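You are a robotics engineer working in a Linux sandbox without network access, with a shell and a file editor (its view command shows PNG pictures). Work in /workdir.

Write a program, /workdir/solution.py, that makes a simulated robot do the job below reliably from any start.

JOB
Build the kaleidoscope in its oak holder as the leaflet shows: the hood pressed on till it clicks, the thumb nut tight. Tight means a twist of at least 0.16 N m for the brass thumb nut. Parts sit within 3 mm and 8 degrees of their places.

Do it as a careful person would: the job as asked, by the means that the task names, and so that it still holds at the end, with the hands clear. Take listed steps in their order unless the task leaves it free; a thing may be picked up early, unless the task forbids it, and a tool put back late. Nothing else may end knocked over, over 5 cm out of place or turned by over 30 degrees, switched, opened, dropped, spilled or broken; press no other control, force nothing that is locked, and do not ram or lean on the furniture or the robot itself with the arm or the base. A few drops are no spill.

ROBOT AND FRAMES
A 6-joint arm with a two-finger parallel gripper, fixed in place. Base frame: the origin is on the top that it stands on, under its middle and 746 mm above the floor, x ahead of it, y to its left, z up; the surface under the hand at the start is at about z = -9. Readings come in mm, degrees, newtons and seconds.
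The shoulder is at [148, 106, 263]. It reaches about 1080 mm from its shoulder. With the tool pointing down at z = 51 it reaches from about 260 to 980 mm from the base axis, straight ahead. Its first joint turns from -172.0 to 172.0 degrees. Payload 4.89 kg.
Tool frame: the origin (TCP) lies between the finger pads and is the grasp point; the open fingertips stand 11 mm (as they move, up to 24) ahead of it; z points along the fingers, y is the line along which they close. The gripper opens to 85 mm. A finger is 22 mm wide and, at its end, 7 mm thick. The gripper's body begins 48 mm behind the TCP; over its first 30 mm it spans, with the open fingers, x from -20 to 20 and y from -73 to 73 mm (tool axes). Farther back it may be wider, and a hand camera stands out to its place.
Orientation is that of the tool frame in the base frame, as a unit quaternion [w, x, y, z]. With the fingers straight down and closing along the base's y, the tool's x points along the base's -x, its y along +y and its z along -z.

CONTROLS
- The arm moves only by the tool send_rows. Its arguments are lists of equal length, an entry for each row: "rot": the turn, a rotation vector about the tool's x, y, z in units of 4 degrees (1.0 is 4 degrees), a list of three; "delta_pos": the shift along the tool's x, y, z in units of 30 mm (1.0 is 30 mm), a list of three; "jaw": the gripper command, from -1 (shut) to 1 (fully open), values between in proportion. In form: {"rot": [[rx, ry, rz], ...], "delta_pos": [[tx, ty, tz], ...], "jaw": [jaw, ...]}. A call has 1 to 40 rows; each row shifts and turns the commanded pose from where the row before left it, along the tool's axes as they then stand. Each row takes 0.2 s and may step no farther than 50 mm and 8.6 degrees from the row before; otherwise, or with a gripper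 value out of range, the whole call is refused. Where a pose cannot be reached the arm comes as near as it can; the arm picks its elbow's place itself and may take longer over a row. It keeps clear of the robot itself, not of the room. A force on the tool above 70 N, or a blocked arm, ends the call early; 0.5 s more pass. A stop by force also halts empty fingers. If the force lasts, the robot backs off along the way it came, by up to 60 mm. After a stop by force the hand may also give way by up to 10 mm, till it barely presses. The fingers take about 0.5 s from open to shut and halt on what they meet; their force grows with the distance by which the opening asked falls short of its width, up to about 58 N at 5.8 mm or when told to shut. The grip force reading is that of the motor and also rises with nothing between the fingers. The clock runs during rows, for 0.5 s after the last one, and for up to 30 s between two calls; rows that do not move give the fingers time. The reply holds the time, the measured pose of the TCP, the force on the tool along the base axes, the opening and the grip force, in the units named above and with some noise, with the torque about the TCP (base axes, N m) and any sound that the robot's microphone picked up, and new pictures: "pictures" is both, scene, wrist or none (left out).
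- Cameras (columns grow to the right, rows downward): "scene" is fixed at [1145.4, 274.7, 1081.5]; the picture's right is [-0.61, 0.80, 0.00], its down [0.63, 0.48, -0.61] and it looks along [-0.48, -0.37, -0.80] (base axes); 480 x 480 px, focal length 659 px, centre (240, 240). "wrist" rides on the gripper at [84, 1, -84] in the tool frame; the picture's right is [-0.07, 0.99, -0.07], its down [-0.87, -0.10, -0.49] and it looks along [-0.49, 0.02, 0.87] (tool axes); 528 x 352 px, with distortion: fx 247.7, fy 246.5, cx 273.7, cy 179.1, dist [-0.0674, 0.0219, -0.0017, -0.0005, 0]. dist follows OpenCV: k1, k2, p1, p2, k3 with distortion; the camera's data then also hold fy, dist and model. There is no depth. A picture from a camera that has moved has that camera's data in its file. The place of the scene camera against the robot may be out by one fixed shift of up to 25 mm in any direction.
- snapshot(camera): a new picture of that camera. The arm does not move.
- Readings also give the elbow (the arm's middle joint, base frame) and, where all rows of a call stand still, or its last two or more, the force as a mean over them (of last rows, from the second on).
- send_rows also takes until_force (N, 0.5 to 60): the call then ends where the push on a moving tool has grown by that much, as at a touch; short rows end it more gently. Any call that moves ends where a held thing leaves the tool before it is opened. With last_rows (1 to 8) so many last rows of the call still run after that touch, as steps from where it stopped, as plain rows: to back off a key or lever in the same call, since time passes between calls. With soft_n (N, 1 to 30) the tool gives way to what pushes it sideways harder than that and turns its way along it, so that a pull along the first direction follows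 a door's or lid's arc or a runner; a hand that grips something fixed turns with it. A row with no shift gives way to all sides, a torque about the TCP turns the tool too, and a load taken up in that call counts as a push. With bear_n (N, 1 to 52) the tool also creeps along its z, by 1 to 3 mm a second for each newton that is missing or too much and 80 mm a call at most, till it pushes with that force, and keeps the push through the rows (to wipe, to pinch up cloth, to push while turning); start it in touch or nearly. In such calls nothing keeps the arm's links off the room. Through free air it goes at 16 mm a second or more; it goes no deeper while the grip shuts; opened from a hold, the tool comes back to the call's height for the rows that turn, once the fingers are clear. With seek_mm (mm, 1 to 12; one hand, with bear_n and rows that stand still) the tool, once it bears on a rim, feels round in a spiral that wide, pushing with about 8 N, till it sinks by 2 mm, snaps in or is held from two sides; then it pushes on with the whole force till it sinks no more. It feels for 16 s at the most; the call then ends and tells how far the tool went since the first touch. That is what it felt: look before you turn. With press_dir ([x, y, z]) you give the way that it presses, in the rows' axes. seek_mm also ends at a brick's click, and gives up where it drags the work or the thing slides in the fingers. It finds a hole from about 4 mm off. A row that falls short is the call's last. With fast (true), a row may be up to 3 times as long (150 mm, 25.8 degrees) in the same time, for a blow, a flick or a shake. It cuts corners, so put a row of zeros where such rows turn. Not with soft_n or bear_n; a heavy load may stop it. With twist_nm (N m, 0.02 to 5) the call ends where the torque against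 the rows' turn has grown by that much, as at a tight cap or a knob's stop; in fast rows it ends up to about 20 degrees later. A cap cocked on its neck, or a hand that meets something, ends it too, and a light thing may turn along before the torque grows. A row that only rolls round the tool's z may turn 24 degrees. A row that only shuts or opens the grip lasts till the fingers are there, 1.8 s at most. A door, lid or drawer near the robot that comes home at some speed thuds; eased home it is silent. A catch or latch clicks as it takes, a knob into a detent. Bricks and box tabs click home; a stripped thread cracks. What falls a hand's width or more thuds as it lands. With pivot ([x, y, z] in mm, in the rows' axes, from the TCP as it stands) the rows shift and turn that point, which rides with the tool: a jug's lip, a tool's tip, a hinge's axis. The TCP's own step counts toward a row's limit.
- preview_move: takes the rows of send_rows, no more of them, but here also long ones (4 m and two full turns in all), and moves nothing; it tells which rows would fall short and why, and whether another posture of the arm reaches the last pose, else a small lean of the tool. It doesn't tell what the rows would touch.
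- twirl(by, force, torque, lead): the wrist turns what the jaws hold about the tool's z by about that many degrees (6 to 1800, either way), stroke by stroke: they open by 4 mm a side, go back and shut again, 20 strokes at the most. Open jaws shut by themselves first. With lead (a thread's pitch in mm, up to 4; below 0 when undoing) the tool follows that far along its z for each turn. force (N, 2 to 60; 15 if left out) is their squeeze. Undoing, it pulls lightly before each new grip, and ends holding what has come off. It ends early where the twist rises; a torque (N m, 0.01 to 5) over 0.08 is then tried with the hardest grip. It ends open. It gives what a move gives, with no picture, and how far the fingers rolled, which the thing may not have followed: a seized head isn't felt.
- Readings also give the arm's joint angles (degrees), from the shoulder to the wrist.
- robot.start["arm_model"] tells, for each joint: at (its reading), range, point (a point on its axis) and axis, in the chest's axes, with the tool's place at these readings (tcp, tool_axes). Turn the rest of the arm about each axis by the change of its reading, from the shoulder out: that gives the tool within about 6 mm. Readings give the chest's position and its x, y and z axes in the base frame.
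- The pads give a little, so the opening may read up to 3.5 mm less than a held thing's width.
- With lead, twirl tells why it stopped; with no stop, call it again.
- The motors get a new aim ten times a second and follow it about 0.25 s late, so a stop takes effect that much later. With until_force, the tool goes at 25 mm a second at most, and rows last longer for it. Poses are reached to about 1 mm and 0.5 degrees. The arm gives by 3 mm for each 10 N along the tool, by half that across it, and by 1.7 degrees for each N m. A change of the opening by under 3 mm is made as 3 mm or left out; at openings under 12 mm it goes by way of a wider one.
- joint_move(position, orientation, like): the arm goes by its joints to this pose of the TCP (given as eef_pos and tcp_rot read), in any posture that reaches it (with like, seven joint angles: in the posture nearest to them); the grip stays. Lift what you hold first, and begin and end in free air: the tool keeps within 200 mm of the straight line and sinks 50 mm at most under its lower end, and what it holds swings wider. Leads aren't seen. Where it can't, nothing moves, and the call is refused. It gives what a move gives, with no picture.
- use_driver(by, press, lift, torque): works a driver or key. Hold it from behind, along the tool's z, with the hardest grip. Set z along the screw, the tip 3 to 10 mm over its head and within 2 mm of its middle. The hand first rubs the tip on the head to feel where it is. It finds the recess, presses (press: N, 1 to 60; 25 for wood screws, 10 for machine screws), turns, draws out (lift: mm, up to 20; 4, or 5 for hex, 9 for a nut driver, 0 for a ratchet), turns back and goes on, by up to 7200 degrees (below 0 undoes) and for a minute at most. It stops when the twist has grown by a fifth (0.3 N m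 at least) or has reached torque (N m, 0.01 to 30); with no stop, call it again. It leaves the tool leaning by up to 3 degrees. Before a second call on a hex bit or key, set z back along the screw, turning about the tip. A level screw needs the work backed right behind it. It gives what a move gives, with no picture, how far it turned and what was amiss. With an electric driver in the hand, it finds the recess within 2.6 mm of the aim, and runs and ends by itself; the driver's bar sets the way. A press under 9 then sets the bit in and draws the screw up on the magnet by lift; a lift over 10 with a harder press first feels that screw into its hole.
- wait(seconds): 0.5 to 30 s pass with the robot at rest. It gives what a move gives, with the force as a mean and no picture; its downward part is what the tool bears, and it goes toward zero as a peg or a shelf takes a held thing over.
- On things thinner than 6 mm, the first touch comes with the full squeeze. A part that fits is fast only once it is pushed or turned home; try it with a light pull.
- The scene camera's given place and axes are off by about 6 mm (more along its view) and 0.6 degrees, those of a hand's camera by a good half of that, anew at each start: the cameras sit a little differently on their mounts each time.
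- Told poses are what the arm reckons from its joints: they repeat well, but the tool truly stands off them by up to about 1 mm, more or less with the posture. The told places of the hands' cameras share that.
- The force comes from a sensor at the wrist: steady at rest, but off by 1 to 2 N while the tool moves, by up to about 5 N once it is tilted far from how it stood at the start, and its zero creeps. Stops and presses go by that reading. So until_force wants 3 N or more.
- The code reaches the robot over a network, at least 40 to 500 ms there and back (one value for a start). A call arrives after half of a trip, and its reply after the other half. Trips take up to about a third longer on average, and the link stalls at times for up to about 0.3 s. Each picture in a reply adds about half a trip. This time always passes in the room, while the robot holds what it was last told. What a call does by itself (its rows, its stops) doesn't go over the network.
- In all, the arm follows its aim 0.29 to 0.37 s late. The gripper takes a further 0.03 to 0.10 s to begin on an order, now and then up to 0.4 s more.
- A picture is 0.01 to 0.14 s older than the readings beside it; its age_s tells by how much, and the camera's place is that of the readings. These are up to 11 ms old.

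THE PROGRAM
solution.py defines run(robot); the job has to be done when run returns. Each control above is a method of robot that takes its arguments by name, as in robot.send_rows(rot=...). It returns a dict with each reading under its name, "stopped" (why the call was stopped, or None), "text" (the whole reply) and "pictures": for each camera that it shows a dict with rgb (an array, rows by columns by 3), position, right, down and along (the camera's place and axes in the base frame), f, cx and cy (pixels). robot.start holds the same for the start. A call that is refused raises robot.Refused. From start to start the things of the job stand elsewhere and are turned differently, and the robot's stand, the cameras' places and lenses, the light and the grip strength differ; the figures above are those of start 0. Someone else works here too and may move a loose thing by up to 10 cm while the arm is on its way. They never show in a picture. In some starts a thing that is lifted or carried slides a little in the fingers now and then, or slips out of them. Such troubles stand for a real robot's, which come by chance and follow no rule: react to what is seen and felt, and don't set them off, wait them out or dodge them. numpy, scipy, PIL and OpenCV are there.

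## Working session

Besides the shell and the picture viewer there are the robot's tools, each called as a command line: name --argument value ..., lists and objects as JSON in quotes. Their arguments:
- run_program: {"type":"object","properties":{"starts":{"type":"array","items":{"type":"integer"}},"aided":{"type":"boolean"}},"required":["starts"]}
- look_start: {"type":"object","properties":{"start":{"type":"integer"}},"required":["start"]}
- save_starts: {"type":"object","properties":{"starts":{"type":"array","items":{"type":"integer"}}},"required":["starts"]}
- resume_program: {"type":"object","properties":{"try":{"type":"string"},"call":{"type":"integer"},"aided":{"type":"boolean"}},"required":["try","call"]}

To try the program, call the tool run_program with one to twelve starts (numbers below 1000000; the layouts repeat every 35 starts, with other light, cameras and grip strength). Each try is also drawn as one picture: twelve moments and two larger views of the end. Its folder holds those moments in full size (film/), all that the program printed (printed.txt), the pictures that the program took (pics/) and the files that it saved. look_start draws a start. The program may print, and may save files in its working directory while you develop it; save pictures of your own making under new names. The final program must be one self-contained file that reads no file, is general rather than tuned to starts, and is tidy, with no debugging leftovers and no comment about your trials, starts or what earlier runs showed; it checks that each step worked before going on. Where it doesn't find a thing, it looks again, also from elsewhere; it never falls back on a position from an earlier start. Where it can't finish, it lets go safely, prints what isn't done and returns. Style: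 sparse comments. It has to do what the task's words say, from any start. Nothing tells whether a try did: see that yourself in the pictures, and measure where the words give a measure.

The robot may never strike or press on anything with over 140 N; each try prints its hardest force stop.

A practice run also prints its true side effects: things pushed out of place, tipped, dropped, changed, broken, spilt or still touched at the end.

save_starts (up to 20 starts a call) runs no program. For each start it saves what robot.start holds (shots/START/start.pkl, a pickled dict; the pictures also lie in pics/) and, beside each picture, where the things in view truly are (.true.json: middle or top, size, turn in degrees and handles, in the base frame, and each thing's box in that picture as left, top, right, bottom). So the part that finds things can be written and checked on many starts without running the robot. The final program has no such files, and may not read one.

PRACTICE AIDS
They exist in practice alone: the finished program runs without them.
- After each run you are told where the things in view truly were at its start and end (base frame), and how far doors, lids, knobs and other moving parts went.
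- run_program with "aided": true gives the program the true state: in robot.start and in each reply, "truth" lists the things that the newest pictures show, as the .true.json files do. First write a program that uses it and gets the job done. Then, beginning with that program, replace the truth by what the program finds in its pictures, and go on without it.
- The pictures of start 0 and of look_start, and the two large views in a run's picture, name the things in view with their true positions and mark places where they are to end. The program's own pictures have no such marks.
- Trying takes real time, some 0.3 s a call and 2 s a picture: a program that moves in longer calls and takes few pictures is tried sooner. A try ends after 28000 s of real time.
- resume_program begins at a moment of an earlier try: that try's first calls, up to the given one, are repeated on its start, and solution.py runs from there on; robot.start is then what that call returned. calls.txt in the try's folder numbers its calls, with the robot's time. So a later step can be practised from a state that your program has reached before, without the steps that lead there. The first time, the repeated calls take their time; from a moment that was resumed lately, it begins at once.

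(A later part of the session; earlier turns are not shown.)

```bash
cd /workdir && ls && cat build.sh && wc -l src/*
```

```text
base_explore.py
build.sh
collect1.py
dev.py
devlog.py
ed.py
ev.sh
exp1.py
exp2.py
exp3.py
exp4.py
mont.py
pics
runs
seg.sh
shots
solution.py
src
st.py
start0
t1.py
t2.py
t3.py
t4.py
t5.py
t6.py
t7.py
t8.py
tmp
tr.py
#!/bin/bash
cd /workdir
python3 - "$@" <<'P'
import glob,sys,re
s='\n\n'.join(open(f).read() for f in sorted(glob.glob('src/*.py')))
if 'final' in sys.argv:
    s=''.join(l for l in s.splitlines(True) if not re.match(r'\s*note\(',l))
else:
    s+=''.join(open(f).read() for f in sys.argv[1:])+open('devlog.py').read()
compile(s,'solution.py','exec')
open('solution.py','w').write(s)
P
   46 src/00_head.py
  160 src/10_camera.py
  166 src/20_shape.py
   60 src/25_kit.py
   41 src/30_hand.py
  161 src/40_arm.py
   91 src/45_room.py
  115 src/50_search.py
  153 src/60_bench.py
  326 src/70_job.py
 1319 total
```

```bash
cd /workdir && cat src/00_head.py src/10_camera.py src/20_shape.py src/25_kit.py
```

```text
"""Builds the kaleidoscope: prism, hood, sleeve, wheel, spacer, wheel, thumb nut."""
import itertools
from contextlib import suppress
from dataclasses import dataclass, replace
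from functools import cached_property

import cv2
import numpy as np
from scipy import ndimage
from scipy.optimize import least_squares
from scipy.sparse import coo_matrix
from scipy.sparse.csgraph import connected_components
from scipy.spatial import cKDTree
from scipy.spatial.transform import Rotation

UP = np.array([0.0, 0.0, 1.0])
PIXEL = 0.5


def unit(v):
    return v / np.linalg.norm(v, axis=-1, keepdims=True)


def level(degrees):
    a = np.radians(degrees)
    return np.stack([np.cos(a), np.sin(a), np.zeros_like(a)], -1)


def bearing(v):
    return np.degrees(np.arctan2(v[1], v[0]))


def wrap(angle, period=360.0):
    return (angle + period / 2) % period - period / 2


def turn(degrees):
    return cv2.Rodrigues(np.radians(np.asarray(degrees, float)))[0]


def ramp(x, zero, one):
    return np.clip((x - zero) / (one - zero), 0, 1)


def apart(a, b):
    return np.linalg.norm(a[..., :2] - b[..., :2], axis=-1)
# ---------------------------------------------------------------- cameras

# Middle and half width of the hue, and the least saturation.
HUES = {"brass": (42, 12, 0.45), "oak": (27, 10, 0.35), "blue": (231, 16, 0.4),
        "cool": (228, 62, 0.3), "warm": (18, 42, 0.3), "red": (2, 20, 0.4)}


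class Mount:
    """Error of a camera's told pose, in the camera's own axes."""

    def __init__(self, error=(0.0,) * 6):
        self.set(error)

    def set(self, error):
        self.error = np.array(error, float)
        self.shift, self.turn = self.error[:3], turn(self.error[3:])


class View:
    def __init__(self, picture, mount):
        self.mount = mount
        self.rgb = np.ascontiguousarray(picture["rgb"], np.uint8)
        self.size = np.array(self.rgb.shape[1::-1])
        self.told_place = np.array(picture["position"], float)
        u, _, vt = np.linalg.svd(np.column_stack([picture[k] for k in ("right", "down", "along")]))
        self.told_axes = u @ vt
        self.focal = np.array([picture["f"], picture.get("fy", picture["f"])], float)
        self.centre = np.array([picture["cx"], picture["cy"]], float) - PIXEL
        self.dist = np.array(picture.get("dist", np.zeros(5)), float)
        self.clear = np.ones(self.rgb.shape[:2], np.uint8)
        self.hand = None
        self._tints = {}

    @cached_property
    def image(self):
        """The picture, balanced so that its grey areas are a neutral mid grey."""
        colours = self.rgb[::4, ::4][self.clear[::4, ::4] > 0] + 1.0
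        grey = np.ones(3)
        for share in (70, 50):
            vividness = np.ptp(np.log(colours / grey), axis=1)
            grey = np.median(colours[vividness <= np.percentile(vividness, share)], 0)
        return self.rgb * (120 / grey).astype(np.float32)

    def tint(self, name):
        """How much each pixel looks like the named material, from 0 to 1."""
        if name not in self._tints:
            hue, saturation, value = cv2.split(cv2.cvtColor(cv2.GaussianBlur(self.image, (0, 0), 0.6),
                                                            cv2.COLOR_RGB2HSV))
            if name == "black":
                self._tints[name] = ramp(value / (cv2.medianBlur(np.uint8(value.clip(1, 255)), 61)), 0.75, 0.5) \
                    * ramp(saturation * value, 22, 12)
            else:
                middle, half, vivid = HUES[name]
                self._tints[name] = ramp(np.abs(wrap(hue - middle)), half + 3, half - 3) \
                    * ramp(saturation, vivid - 0.1, vivid + 0.1) * ramp(saturation * value, 10, 22)
        return self._tints[name]

    @property
    def place(self):
        return self.told_place + self.told_axes @ self.mount.shift

    @property
    def axes(self):
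        return self.told_axes @ self.mount.turn

    def project(self, points):
        c = (np.asarray(points, float) - self.place) @ self.axes
        depth = np.maximum(c[..., 2], 1.0)
        x, y = c[..., 0] / depth, c[..., 1] / depth
        k1, k2, p1, p2, k3 = self.dist
        r2 = np.minimum(x * x + y * y, 4.0)
        gain = 1 + r2 * (k1 + r2 * (k2 + r2 * k3)) + 2 * (p1 * np.clip(y, -2, 2) + p2 * np.clip(x, -2, 2))
        return np.stack([x * gain + p2 * r2, y * gain + p1 * r2], -1) * self.focal + self.centre

    def straighten(self, pixels):
        flat = ((np.asarray(pixels, float) - self.centre) / self.focal).reshape(-1, 1, 2)
        flat = cv2.undistortPointsIter(flat, np.eye(3), self.dist, None, None, (1, 20, 0))[:, 0]
        return np.column_stack([flat, np.ones(len(flat))])

    def rays(self, pixels):
        return unit(self.straighten(pixels) @ self.axes.T)

    def on_plane(self, pixels, z):
        rays = self.rays(pixels)
        return self.place + rays * ((z - self.place[2]) / np.minimum(rays[:, 2], -0.02))[:, None]

    def sees(self, pixels):
        return sample(self.clear, pixels, cv2.INTER_NEAREST) > 0


def sample(image, pixels, mode=cv2.INTER_LINEAR):
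    pixels = np.clip(np.asarray(pixels, np.float32), -1e4, 1e4)
    shape = pixels.shape[:-1]
    if not pixels.size:
        return np.zeros(shape + image.shape[2:], image.dtype)
    grid = pixels.reshape(-1, shape[-1] if shape else 1, 2)
    return cv2.remap(image, grid, None, mode).reshape(shape + image.shape[2:])


def meeting_points(origins, rays, groups):
    """For each group of rays, the point nearest to them all."""
    across = np.eye(3) - rays[:, :, None] * rays[:, None, :]
    a = np.zeros((groups.max() + 1, 3, 3)) + 1e-9 * np.eye(3)
    b = np.zeros((groups.max() + 1, 3, 1))
    np.add.at(a, groups, across)
    np.add.at(b, groups, across @ origins[:, :, None])
    return np.linalg.solve(a, b)[..., 0]


def feature_tracks(views):
    """Features seen in several views: view index, camera-frame ray and track of each sighting."""
    sift = cv2.SIFT_create(900, contrastThreshold=0.015, enable_precise_upscale=True)
    found = []
    for view in views:
        points, looks = sift.detectAndCompute(cv2.cvtColor(view.rgb, cv2.COLOR_RGB2GRAY), view.clear)
        found.append((view.straighten([p.pt for p in points]), looks) if len(points) > 1
                     else (np.zeros((0, 3)), None))
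    first = np.cumsum([0] + [len(rays) for rays, _ in found])
    links = [np.zeros((0, 2), int)]
    for i, j in itertools.combinations(range(len(views)), 2):
        if found[i][1] is None or found[j][1] is None:
            continue
        pairs = np.array([(a.queryIdx, a.trainIdx)
                          for a, b in cv2.BFMatcher().knnMatch(found[i][1], found[j][1], k=2)
                          if a.distance < 0.75 * b.distance], int).reshape(-1, 2)
        a = unit(found[i][0][pairs[:, 0]] @ views[i].axes.T)
        b = unit(found[j][0][pairs[:, 1]] @ views[j].axes.T)
        off_plane = np.sum(unit(np.cross(views[j].place - views[i].place, a)) * b, 1)
        links.append(pairs[np.abs(off_plane) < 0.045] + first[[i, j]])
    links = np.concatenate(links)
    graph = coo_matrix((np.ones(len(links)), links.T), (first[-1], first[-1]))
    track = connected_components(graph, directed=False)[1]
    return np.repeat(np.arange(len(views)), np.diff(first)), np.concatenate([f[0] for f in found]), track


def calibrate(views, mount):
    """Sets the hand camera's mount so that the views agree."""
    index, seen, track = feature_tracks(views)
    keep = np.bincount(track)[track] >= 3

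    def misses(error):
        mount.set(error)
        places = np.array([v.place for v in views])[index[keep]]
        axes = np.array([v.axes for v in views])[index[keep]]
        groups = np.unique(track[keep], return_inverse=True)[1]
        points = meeting_points(places, unit(np.einsum("nij,nj->ni", axes, seen[keep])), groups)
        local = np.einsum("nji,nj->ni", axes, points[groups] - places)
        return (local[:, :2] / np.maximum(local[:, 2:], 1) - seen[keep, :2]) * views[0].focal

    def cost(error):
        return np.concatenate([misses(error).ravel(), error / [6, 6, 6, 1, 1, 1]])

    candidates = keep.copy()
    for limit in (12.0, 2.5, 1.2) if keep.any() else ():
        keep = candidates.copy()
        wrong = np.linalg.norm(misses(mount.error), axis=1) > limit
        keep &= ~np.isin(track, track[keep][wrong])
        if keep.sum() >= 20:
            mount.set(least_squares(cost, mount.error, loss="soft_l1", f_scale=0.4).x)
    note("calibrate", keep.sum(), mount.error, np.sqrt(np.mean(misses(mount.error) ** 2)))
# ---------------------------------------------------------------- outline models and their fit

# Colour change expected when crossing an edge from the inside out; ANY takes every change.
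ANY, DARK, LIGHT = (0, 0, 0), (0.58, 0.58, 0.58), (-0.58, -0.58, -0.58)
BRASS, BLUE, PALE = (-0.6, -0.2, 0.8), (0.5, 0.3, -0.8), (0, -0.2, -1.0)


def circle(radius, x=0.0):
    return radius * level(np.arange(0, 360, 10.0))[:, :2] + [x, 0]


def triangle(apothem, cut=0.0):
    corners = 2 * apothem * level(np.array([60.0, 180.0, 300.0]))[:, :2]
    if not cut:
        return corners
    return np.array([c + cut * unit(corners[(i + k) % 3] - c) for i, c in enumerate(corners) for k in (-1, 1)])


def rectangle(x0, x1, half):
    return np.array([[x0, -half], [x1, -half], [x1, half], [x0, half]], float)


class Block:
    """An upright convex solid (or a flat mark) and the look of its top, side and bottom edges."""

    def __init__(self, outline, z0, z1, top=None, side=None, bottom=None, solid=True, creases=False):
        self.outline, self.z0, self.z1, self.side = outline, z0, z1, side
        self.solid, self.creases = solid and z1 > z0, creases
        steps = np.roll(outline, -1, 0) - outline
        self.normals = unit(steps[:, ::-1] * [1, -1])
        self.offsets = np.sum(self.normals * outline, 1)
        rows = []
        for z, cue, way in ((z1, top, 1), (z0, bottom, -1)):
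            for corner, step, normal in zip(outline, steps, self.normals) if cue else ():
                length = np.linalg.norm(step)
                if len(outline) > 8:
                    rows.append([*corner, z, *unit(corner - outline.mean(0))[::-1] * [-1, 1], 0, way, *cue])
                elif length > 5:
                    rows += [[*corner + step * t / length, z, *step / length, 0, way, *cue]
                             for t in np.linspace(2.5, length - 2.5, int(length / 2.5))]
        self.rims = np.array(rows, float).reshape(-1, 10)

    def edges(self, eye):
        """Rows of point, tangent, outward direction and cue, for an eye at this place."""
        point, tangent, way, cue = np.split(self.rims, [3, 6, 7], 1)
        out = np.cross(tangent, UP)
        facing = np.sum(out * (eye - point), 1, keepdims=True) > 0
        lidded = (way * (eye[2] - point[:, 2:]) > 0) & (self.solid or self.z0 == self.z1)
        crease = facing & lidded & self.solid
        shown = (facing | lidded) & (self.creases | ~crease)
        rows = [np.hstack([point, tangent, np.where(lidded, out, way * UP), cue * ~crease])[shown[:, 0]]]
        lit = self.normals @ eye[:2] > self.offsets
        for i in np.flatnonzero(lit != np.roll(lit, 1)) if self.side else ():
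            corner = self.outline[i]
            across = unit(np.cross([*corner - eye[:2], 0], UP))
            across *= np.sign(across[:2] @ (corner - self.outline.mean(0)))
            rows.append([[*corner, z, *UP, *across, *self.side]
                         for z in np.linspace(self.z0 + 1.5, self.z1 - 1.5, int((self.z1 - self.z0) / 2.5) + 1)])
        return np.vstack(rows)

    def hides(self, points, eye, slack=0.15):
        normals = np.vstack([np.column_stack([self.normals, np.zeros(len(self.normals))]), UP, -UP])
        room = np.r_[self.offsets, self.z1, -self.z0] - slack - points @ normals.T
        rate = (eye - points) @ normals.T + 1e-12
        enter = np.where(rate < 0, room / rate, 0).max(1)
        leave = np.where(rate > 0, room / rate, 1).min(1)
        return np.maximum(enter, 0) < np.minimum(leave, 1)


@dataclass
class Body:
    """A model with its size, at a pose."""
    blocks: list
    scale: np.ndarray
    place: np.ndarray
    axes: np.ndarray
    match: float = 0.0

    @property
    def yaw(self):
        return bearing(self.axes[:, 0])

    def world(self, local):
        return (np.asarray(local, float) * self.scale) @ self.axes.T + self.place

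    def local(self, world):
        return (world - self.place) @ self.axes / self.scale

    def seen_from(self, frame):
        return replace(self, place=(self.place - frame.place) @ frame.axes, axes=frame.axes.T @ self.axes)

    def carried_by(self, frame):
        return replace(self, place=frame.place + frame.axes @ self.place, axes=frame.axes @ self.axes)

    def hides(self, points, eye):
        points, eye = self.local(points), self.local(eye)
        return np.any([b.hides(points, eye) for b in self.blocks if b.solid], 0)

    def changed(self, by):
        """Shifted (3), turned (3, degrees) and resized (width and height, percent)."""
        return replace(self, place=self.place + by[:3], axes=turn(by[3:6]) @ self.axes,
                       scale=self.scale * (1 + by[[6, 6, 7]] / 100))


def visible_edges(body, view, others=()):
    rows = np.vstack([b.edges(body.local(view.place)) for b in body.blocks])
    points = body.world(rows[:, :3])
    pixels = view.project(points)
    slant = np.sum(np.cross(rows[:, 3:6], rows[:, 6:9]) * unit(body.local(view.place) - rows[:, :3]), 1)
    keep = view.sees(pixels) & (np.abs(slant) > 0.28)
    for solid in (body, *others):
        keep &= ~solid.hides(points, view.place)
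    rows, pixels = rows[keep], pixels[keep]
    along, out = (view.project(body.world(rows[:, :3] + 0.1 * rows[:, k:k + 3])) - pixels for k in (3, 6))
    normals = unit(along[:, ::-1] * [1, -1] + 1e-12)
    normals *= np.sign(np.sum(normals * out, 1, keepdims=True))
    return rows[:, :3], pixels, normals, rows[:, 9:]


def edge_strength(view, pixels, normals, cues):
    step = sample(view.image, pixels + 0.75 * normals) - sample(view.image, pixels - 0.75 * normals)
    return np.where(cues.any(-1), np.sum(step * cues, -1), np.linalg.norm(step, axis=-1)) * view.sees(pixels)


def find_edges(view, pixels, normals, cues, reach):
    """Offset along each normal to the picture's edge, and that edge's strength."""
    offsets = np.arange(-reach, reach + 0.1, 0.25)
    strength = edge_strength(view, pixels[:, None] + offsets[:, None] * normals[:, None],
                             normals[:, None], cues[:, None])
    strength = ndimage.gaussian_filter1d(strength, 1.5, axis=1)
    before, here, after = strength[:, :-2], strength[:, 1:-1], strength[:, 2:]
    peaks = np.where((here > before) & (here >= after), np.maximum(here, 0), 0)
    best = np.arange(len(pixels)), np.argmax(np.sqrt(peaks) * np.exp(-0.7 * (offsets[1:-1] / reach) ** 2), 1)
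    bend = np.minimum(before[best] - 2 * here[best] + after[best], -1e-6)
    return offsets[1:-1][best[1]] + 0.25 * np.clip((before[best] - after[best]) / (2 * bend), -1, 1), peaks[best]


def fit(body, views, spread, reaches=(6, 4, 2.5, 2), others=()):
    """Moves the body, within the given spread per freedom, till its edges lie on the pictures'."""
    spread = np.asarray(spread, float)
    freedoms = np.diag(spread)[spread > 0] if spread.ndim == 1 else spread
    x = np.zeros(len(freedoms))
    for reach in reaches:
        sightings = []
        for view in views:
            local, pixels, normals, cues = visible_edges(body.changed(x @ freedoms), view, others)
            if len(local):
                offset, strength = find_edges(view, pixels, normals, cues, reach)
                sightings.append((view, local, pixels + offset[:, None] * normals, normals,
                                  np.clip((strength - 3) / 9, 0, 1)))
        if sum(len(s[1]) for s in sightings) < 12:
            return replace(body, match=0.0)
        trust = np.concatenate([s[4] for s in sightings])

        def misses(x):
            moved = body.changed(x @ freedoms)
            return np.concatenate([np.sum((view.project(moved.world(local)) - found) * normals, 1)
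                                   for view, local, found, normals, _ in sightings])

        miss = misses(x)
        slope = np.column_stack([(misses(x + 1e-3 * e) - miss) / 1e-3 for e in np.eye(len(x))])
        for width in np.geomspace(reach, 0.2 * reach, 8):
            weight = trust / (1 + (miss / width) ** 2)
            step = -np.linalg.solve(slope.T * weight @ slope + np.eye(len(x)), slope.T @ (weight * miss) + x)
            x, miss = x + step, miss + slope @ step
    return replace(body.changed(x @ freedoms), match=float(np.mean(trust * np.exp(-(miss / 1.2) ** 2))))
# ---------------------------------------------------------------- the kit's proportions
# Each model has its origin in the middle of its top face. Width and height are measured on the barrel.

RIM_HEIGHT, AXLE_X, AXLE_TOP, AXLE_FOOT = 144.2, 30.4, 71.0, -16.0
BARREL = [Block(triangle(15.6), -90, -22, side=BLUE),
          Block(triangle(15.6), -22, 0, top=BLUE),
          Block(triangle(13.1), 0, 0, top=ANY),
          Block(triangle(18.6, 2.5), -19, -12),
          Block(rectangle(17, 38, 7.5), -20, AXLE_FOOT, top=BRASS),
          Block(circle(2.72, AXLE_X), AXLE_FOOT, AXLE_TOP - 1.5, top=ANY, side=ANY)]
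AXLE_END = [Block(circle(2.72), -11, -1.5, top=ANY, side=ANY)]
HOLDER = [Block(rectangle(-56, 41, 48), -RIM_HEIGHT, -134), Block(rectangle(-12, 12, 70), -RIM_HEIGHT, -135),
          Block(triangle(24, 8), -134, -90)]


def ring(radius, height, cue):
    return [Block(circle(radius), -height, 0, cue, cue, cue, creases=True), Block(circle(3.03), 0, 0, DARK)]


def wheel(cue):
    return [Block(circle(9.87), -12.7, 0, BRASS, creases=True), Block(circle(3.03), 0, 0, DARK),
            Block(circle(47.1), -12.7, -12.7, cue), Block(circle(50), -16.5, -12.8)]


@dataclass(eq=False)
class Part:
    name: str
    blocks: list
    height: float
    grip: tuple  # where the pads touch, along the model's x
    bite: float  # how far down from the top the pads reach
    seat: float  # height of its top over the barrel's rim when it is in place
    short: float  # how far short of that it may be when it is first put on
    tint: str
    patch: np.ndarray  # points that show the tint from above
    sides: int = 0

    @property
    def radius(self):
        return max(np.linalg.norm(b.outline, axis=1).max() for b in self.blocks)


def flat(z, *outlines):
    return np.array([[*corner, z] for outline in outlines for corner in outline])


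PRISM = Part("mirror prism",
             [Block(triangle(11.5), -140.1, 0), Block(triangle(9.22), 0, 0, DARK),
              Block(triangle(11.78), -36.9, -21.7, DARK, DARK, DARK, solid=False),
              Block(triangle(11.78), -120.7, -105.8, DARK, DARK, DARK, solid=False)],
             140.1, (-23.2, 11.6), 13.0, 10.2, 6.0, "black", flat(0, circle(6)), sides=3)
HOOD = Part("hood", [Block(triangle(19.08, 4.9), -21.6, 0, BRASS, BRASS, BRASS, creases=True),
                     Block(triangle(10.9, 2), 0, 0, PALE)],
            21.6, (-33.8, 19.1), 14.0, 13.8, 6.3, "brass", flat(0, triangle(15, 4), triangle(15, 18)), sides=3)
SLEEVE = Part("sleeve", ring(7.65, 31.6, BRASS), 31.9, (-7.8, 7.8), 9.0, 16.0, 11.0, "brass", flat(0, circle(5.4)))
BLUE_WHEEL = Part("blue wheel", wheel(BLUE), 16.5, (-9.8, 9.8), 10.5, 32.5, 3.0, "cool", flat(-12.7, circle(20), circle(40)))
SPACER = Part("spacer", ring(8.74, 9.1, DARK), 9.2, (-8.8, 8.8), 7.2, 41.7, 3.0, "black", flat(0, circle(6)))
RED_WHEEL = Part("red wheel", wheel(BRASS), 16.5, (-9.8, 9.8), 10.5, 58.2, 3.0, "warm", flat(-12.7, circle(20), circle(40)))
NUT = Part("thumb nut", ring(13.45, 10.1, BRASS), 14.5, (-13.6, 13.6), 9.5, 73.4, 8.5, "brass", flat(0, circle(6), circle(11)))
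ORDER = PRISM, HOOD, SLEEVE, BLUE_WHEEL, SPACER, RED_WHEEL, NUT
```

```bash
cd /workdir && cat src/30_hand.py src/40_arm.py src/45_room.py
```

```text
# ---------------------------------------------------------------- the hand's shape

def tip_depth(opening):
    """How far the fingertips stand ahead of the TCP."""
    return np.sqrt(57.5 ** 2 - (opening / 2 - 5.5) ** 2) - 33.0


def hand_hulls(opening):
    """Convex pieces of the gripper as rows of (half width, y, z) in the tool frame."""
    y, z = opening / 2, tip_depth(opening)
    finger = [[(11, y, z), (11, y + 8, z), (11, y + 13, z - 20), (11, y, z - 38), (11, y + 15, z - 38)],
              [(19.5, y, z - 38), (19.5, y + 14, z - 37), (14, y + 32, z - 45), (14, 70, z - 85),
               (19.5, 40, -75), (19.5, 3, -75)]]
    palm = [(20, -30, -50), (20, 30, -50), (36, -35, -72), (36, 35, -72)]
    return [np.array(piece) * [1, side, 1] for piece in finger for side in (1, -1)] + [np.array(palm)]


def mask_hand(view, place, axes, opening, margin):
    hand = np.zeros_like(view.clear)
    for hull in hand_hulls(opening):
        corners = np.vstack([hull, hull * [-1, 1, 1]])
        corners = np.vstack([corners + margin * way * e for e in np.eye(3) for way in (1, -1)])
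        outline = cv2.convexHull(np.clip(view.project(place + corners @ axes.T), -3000, 3000).astype(np.int32))
        cv2.fillConvexPoly(hand, outline, 1)
    hand[[0, -1]] = hand[:, [0, -1]] = 1
    view.clear = 1 - cv2.dilate(hand, np.ones((3, 3), np.uint8))


def balls_at(centres, radius, wanted):
    """Rows of centre, radius and the room wanted round it."""
    centres = centres.reshape(-1, 3)
    return np.column_stack([centres, np.tile([radius, wanted], (len(centres), 1))])


def hand_balls(opening):
    y, z = opening / 2, tip_depth(opening)
    finger = np.array([(6.5, y + 4, z - 5, 5, 3), (5, y + 6, z - 15, 7, 5), (4, y + 8, z - 28, 9, 7),
                       (7, y + 14, z - 46, 15, 10), (4, y / 2 + 32, z - 64, 19, 12), (4, 40, -68, 25, 15)])
    body = np.array([(0, 0, -78, 33, 15), (0, 0, -105, 41, 20), (0, 0, -140, 42, 20), (0, 0, -175, 42, 20),
                     (0, 0, -210, 42, 20), (90, 0, -96, 27, 20), (58, 0, -112, 22, 20), (-50, 0, -108, 28, 20)])
    return np.vstack([finger * [i, j, 1, 1, 1] for i in (1, -1) for j in (1, -1)] + [body])
# ---------------------------------------------------------------- the arm

class Trouble(Exception):
    """A step did not go as planned."""


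class Missing(Trouble):
    """A thing is nowhere to be seen."""


@dataclass
class Pose:
    """The TCP's place; the hand camera looks toward the heading, and pitch swings the fingers that way."""
    place: np.ndarray
    heading: float
    pitch: float = 0.0

    @cached_property
    def axes(self):
        return turn([0, 0, self.heading]) @ turn([0, 180 - self.pitch, 0])

    def shifted(self, by):
        return replace(self, place=self.place + by)

    def at_height(self, z):
        return self.shifted((z - self.place[2]) * UP)


def along(poses, step):
    """The poses on the way through these, at most a step or eight degrees apart."""
    for a, b in zip(poses, poses[1:]):
        shift, swing, tilt = b.place - a.place, b.heading - a.heading, b.pitch - a.pitch
        count = int(np.ceil(max(np.linalg.norm(shift) / step, np.hypot(swing, tilt) / 8, b is poses[-1])))
        for share in np.linspace(0, 1, count + 1)[1:]:
            yield Pose(a.place + share * shift, a.heading + share * swing, a.pitch + share * tilt)


class Linkage:
    def __init__(self, start):
        model = start["arm_model"]
        points, axes, tcp = (np.array(model[k], float) for k in ("point", "axis", "tcp"))
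        self.hand = (tcp - points[5]) @ axes[6]
        wrist = tcp - self.hand * axes[6]
        self.shoulder = points[0] + start["chest position"]
        self.offset = (wrist - points[0]) @ axes[1]
        links = np.diff([points[1], points[3], points[4], wrist], axis=0)
        self.upper, self.fore, self.neck = np.linalg.norm(np.cross(links, axes[1]), axis=1)

    def swing(self, wrist):
        """The first joint's angle, which is also the heading with the last joint at its middle."""
        aside = np.arcsin(np.minimum(self.offset / apart(wrist, self.shoulder), 1))
        return bearing((wrist - self.shoulder).T) - np.degrees(aside)

    def unwound(self, pose):
        middle = self.swing(pose.place)
        return replace(pose, heading=middle + wrap(pose.heading - middle))

    def balls(self, places, axes):
        """For tool poses: how well they lie within the joints' ranges, and balls along wrist and forearm."""
        x, y, z = axes.transpose(2, 0, 1)
        wrist = places - self.hand * z
        across = level(self.swing(wrist) + 90)
        neck = np.cross(across, z)
        knuckle = wrist + self.neck * unit(neck)
        end = knuckle - (self.offset - 7) * across
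        line, span = unit(end - self.shoulder), np.linalg.norm(end - self.shoulder, axis=1, keepdims=True)
        roll = np.degrees(np.arctan2(np.sum(neck * y, 1), np.sum(neck * x, 1)))
        ease = np.min([(self.upper + self.fore - 2 - span[:, 0]) / 8, (span[:, 0] - 160) / 20, (171 - abs(roll)) / 6,
                       (apart(wrist, self.shoulder) - self.offset - 60) / 20, (np.linalg.norm(neck, axis=1) - 0.35) * 10])
        foot = (self.upper ** 2 - self.fore ** 2 + span ** 2) / (2 * span)
        elbow = self.shoulder + foot * line + np.sqrt(np.maximum(self.upper ** 2 - foot ** 2, 0)) * np.cross(line, across)
        links = ((wrist - 25 * z, wrist, 2, 45), (wrist, knuckle + 25 * unit(neck), 6, 46), (knuckle, end, 6, 46),
                 (end, elbow, 16, 63))
        return ease, np.vstack([balls_at(np.linspace(a, b, count), radius, 18) for a, b, count, radius in links])


class Arm:
    STILL = [0.0] * 6

    def __init__(self, robot):
        self.robot, self.mount, self.jaws, self.heard = robot, Mount(), 85.0, ""
        self.load = None  # the held part's model in the tool frame
        self.read(robot.start)
        self.eye = (np.array(robot.start["pictures"]["wrist"]["position"]) - self.place) @ self.axes
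        self.down = -UP @ self.axes

    def read(self, reply):
        w, x, y, z = reply["tcp_rot"]
        self.place, self.axes = np.array(reply["eef_pos"], float), Rotation.from_quat([x, y, z, w]).as_matrix()
        self.opening, self.squeeze = reply["opening"], reply["grasp_force"]
        self.stopped = reply["stopped"] or ""
        self.heard += str(reply.get("heard") or "")
        unwound = reply["joint angles"][0] - reply["joint angles"][-1]
        heading = unwound + wrap(bearing(self.axes[:, 1]) - 90 - unwound)
        self.pose = Pose(self.place, heading, bearing([-self.axes[2, 2], self.axes[:, 2] @ level(heading)]))

    def send(self, rows, **options):
        """Sends rows of turn (degrees) and shift (mm) in the tool's axes."""
        for first in range(0, len(rows), 40):
            some = np.array(rows[first:first + 40], float)
            self.read(self.robot.send_rows(rot=(some[:, :3] / 4).tolist(), delta_pos=(some[:, 3:] / 30).tolist(),
                                           jaw=[self.jaws / 42.5 - 1] * len(some), **options))
            if self.stopped:
                break

    @staticmethod
    def row(start, end):
        return np.r_[Rotation.from_matrix(start.axes.T @ end.axes).as_rotvec(degrees=True),
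                     (end.place - start.place) @ start.axes]

    def go(self, *poses, gently=False):
        for stations in (poses, poses[-1:], poses[-1:]):
            way = [self, *along([self.pose, *stations], 20 if gently else 36)]
            self.send([self.row(a, b) for a, b in zip(way, way[1:])] + [self.STILL],
                      **({"until_force": 7} if gently else {}))
            if self.stopped and (self.load or "left the tool" not in self.stopped):
                raise Trouble(self.stopped)
            if np.linalg.norm(self.place - poses[-1].place) < 4:
                return
        raise Trouble("the arm fell short")

    def settle(self, pose):
        """Comes down the last bit in steps that average out the arm's scatter."""
        self.go(pose.shifted(4.5 * UP), gently=True)
        self.down = -UP @ pose.axes
        for n in (1, 2, 3):
            miss = self.row(self, pose.shifted((6 - 1.5 * n) * UP))
            self.send([miss / n + np.r_[0, 0, 0, 1.5 * self.down], self.STILL], until_force=5)
            if self.stopped:
                break

    def sink(self, depth, force=5):
        """Goes straight down, slowly; tells whether it met something."""
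        count = int(depth / 1.5) + 1
        if depth > 0:
            self.send([np.r_[0, 0, 0, self.down * depth / count]] * count, until_force=force)
        return depth > 0 and bool(self.stopped)

    def bear(self, force, **options):
        self.send([self.STILL] * 10, bear_n=force, press_dir=self.down.tolist(), **options)

    def rise(self, by):
        self.send([np.r_[0, 0, 0, -by * self.down], self.STILL])

    def grip(self, opening):
        self.jaws = float(np.clip(opening, 0, 85))
        self.send([self.STILL] * 3)

    @property
    def holding(self):
        return self.squeeze > 6 and self.opening > self.jaws + 0.5

    def twirl(self, **options):
        self.read(self.robot.twirl(**options))
        self.jaws = float(np.clip(self.opening, 0, 85))

    def look(self):
        view = View(self.robot.snapshot(camera="wrist")["pictures"]["wrist"], self.mount)
        view.hand = self.place, self.axes, self.opening
        mask_hand(view, *view.hand, 0.5 if self.mount.error.any() else 7.0)
        return view
# ---------------------------------------------------------------- keeping clear of things

STAND = [Block(rectangle(-150, 150, 170) + [0, -50], 0, 100), Block(circle(78, 60), 100, 330),
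         Block(circle(28) + [-80, -180], 100, 800)]


def thinned(points, cell):
    return np.unique(np.round(points / cell), axis=0) * cell


def surface(body, step=4.0):
    points = []
    for block in body.blocks:
        rim = np.vstack([np.linspace(a, b, int(np.linalg.norm(b - a) / step) + 1, endpoint=False)
                         for a, b in zip(block.outline, np.roll(block.outline, -1, 0))])
        points += [flat(z, rim) for z in np.arange(block.z1, block.z0, -step)]
        points += [flat(block.z1, rim + share * (rim.mean(0) - rim)) for share in (0.2, 0.4, 0.6, 0.8)]
    return body.world(np.vstack(points))


class Room:
    """Points on everything that stands about, and ways for the arm between them."""

    def __init__(self, linkage):
        self.linkage, self.table = linkage, 0.0
        self.home = None  # a place in the middle of the arm's reach
        self.things = {}
        self.put("stand", surface(Body(STAND, np.ones(3), np.zeros(3), np.eye(3)), 12))

    def put(self, key, points):
        self.things[key] = np.reshape(points, (-1, 3))
        self.tree = cKDTree(np.vstack(list(self.things.values())))

    def put_relief(self, key, tops, known):
        """Adds columns under the tops that belong to no known body; tall things may be wider below."""
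        for body in known:
            if len(tops):
                own = surface(body)
                tops = tops[(cKDTree(own[:, :2]).query(tops[:, :2])[0] > 14) | (tops[:, 2] > own[:, 2].max() + 25)]
        tops = thinned(tops, 6.0)
        tall = tops[tops[:, 2] > self.table + 125]
        tops = thinned(np.vstack([tops] + [tall + 12 * level(a) - 15 * UP for a in range(0, 360, 60)]), 6.0)
        columns = np.vstack([tops - drop * UP for drop in range(0, 160, 12)])
        self.put(key, thinned(columns[columns[:, 2] > self.table + 6], 6.0))

    def clearance(self, poses, hand):
        """The least share of the wanted room that the arm has at these poses; under zero it collides."""
        places, axes = map(np.array, zip(*[(pose.place, pose.axes) for pose in poses]))
        ease, links = self.linkage.balls(places, axes)
        if ease < -1:
            return ease
        hands = np.tile(hand, (len(places), 1))
        hands[:, :3] = (places[:, None] + hand[:, :3] @ axes.transpose(0, 2, 1)).reshape(-1, 3)
        balls = np.vstack([links, hands])
        distance = self.tree.query(balls[:, :3], distance_upper_bound=82)[0]
        gap = np.minimum(distance, balls[:, 2] - self.table + 2) - balls[:, 3]
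        return min(np.min(gap / np.where(gap > 0, balls[:, 4], 15)), ease, 1.0)

    def way_up(self, pose, hand, height):
        """The clearest of some ways from the pose up to the height, and its clearance."""
        if pose.place[2] > height - 3:
            return self.clearance([pose], hand), [pose]
        enough = 0.85 * self.clearance([pose], hand)
        best = -np.inf, [pose]
        dodges = [(rise, length * level(angle)) for length in (30, 70, 130, 200) for rise in (50, 0)
                  for angle in range(0, 360, 30)]
        for rise, aside in [(0, 0)] + dodges:
            risen = pose.at_height(min(pose.place[2] + rise, height))
            way = [pose, risen, risen.shifted(aside), risen.shifted(aside).at_height(height)]
            best = max(best, (self.clearance(along(way, 12), hand), way), key=lambda option: option[0])
            if best[0] >= enough:
                break
        return best

    def route(self, start, goal, hand, height):
        """Poses up from the start and across, then poses down to the goal."""
        options = []
        for extra in (0, 40, 80, 120):
            (a, up), (b, down) = (self.way_up(pose, hand, height + extra) for pose in (start, goal))
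            for share in (0, 0.25, 0.6, 1):
                over = [p.shifted(share * (self.home - p.place) * [1, 1, 0]) for p in (up[-1], down[-1])]
                over = [p.at_height(max(up[-1].place[2], down[-1].place[2])) for p in over if share] + down[-1:]
                across = self.clearance(along([up[-1], *over], 15), hand)
                options.append((min(b, across, max(a, 0.01)), up[1:] + over, down[-2::-1]))
                if across >= min(a, b, 0.8) - 0.05 and options[-1][0] > 0:
                    return options[-1][1:]
        clearance, there, down = max(options, key=lambda option: option[0])
        note("route", clearance, np.round([a, b, across], 2))
        if clearance < -0.1:
            raise Trouble("there is no clear way")
        return there, down
```

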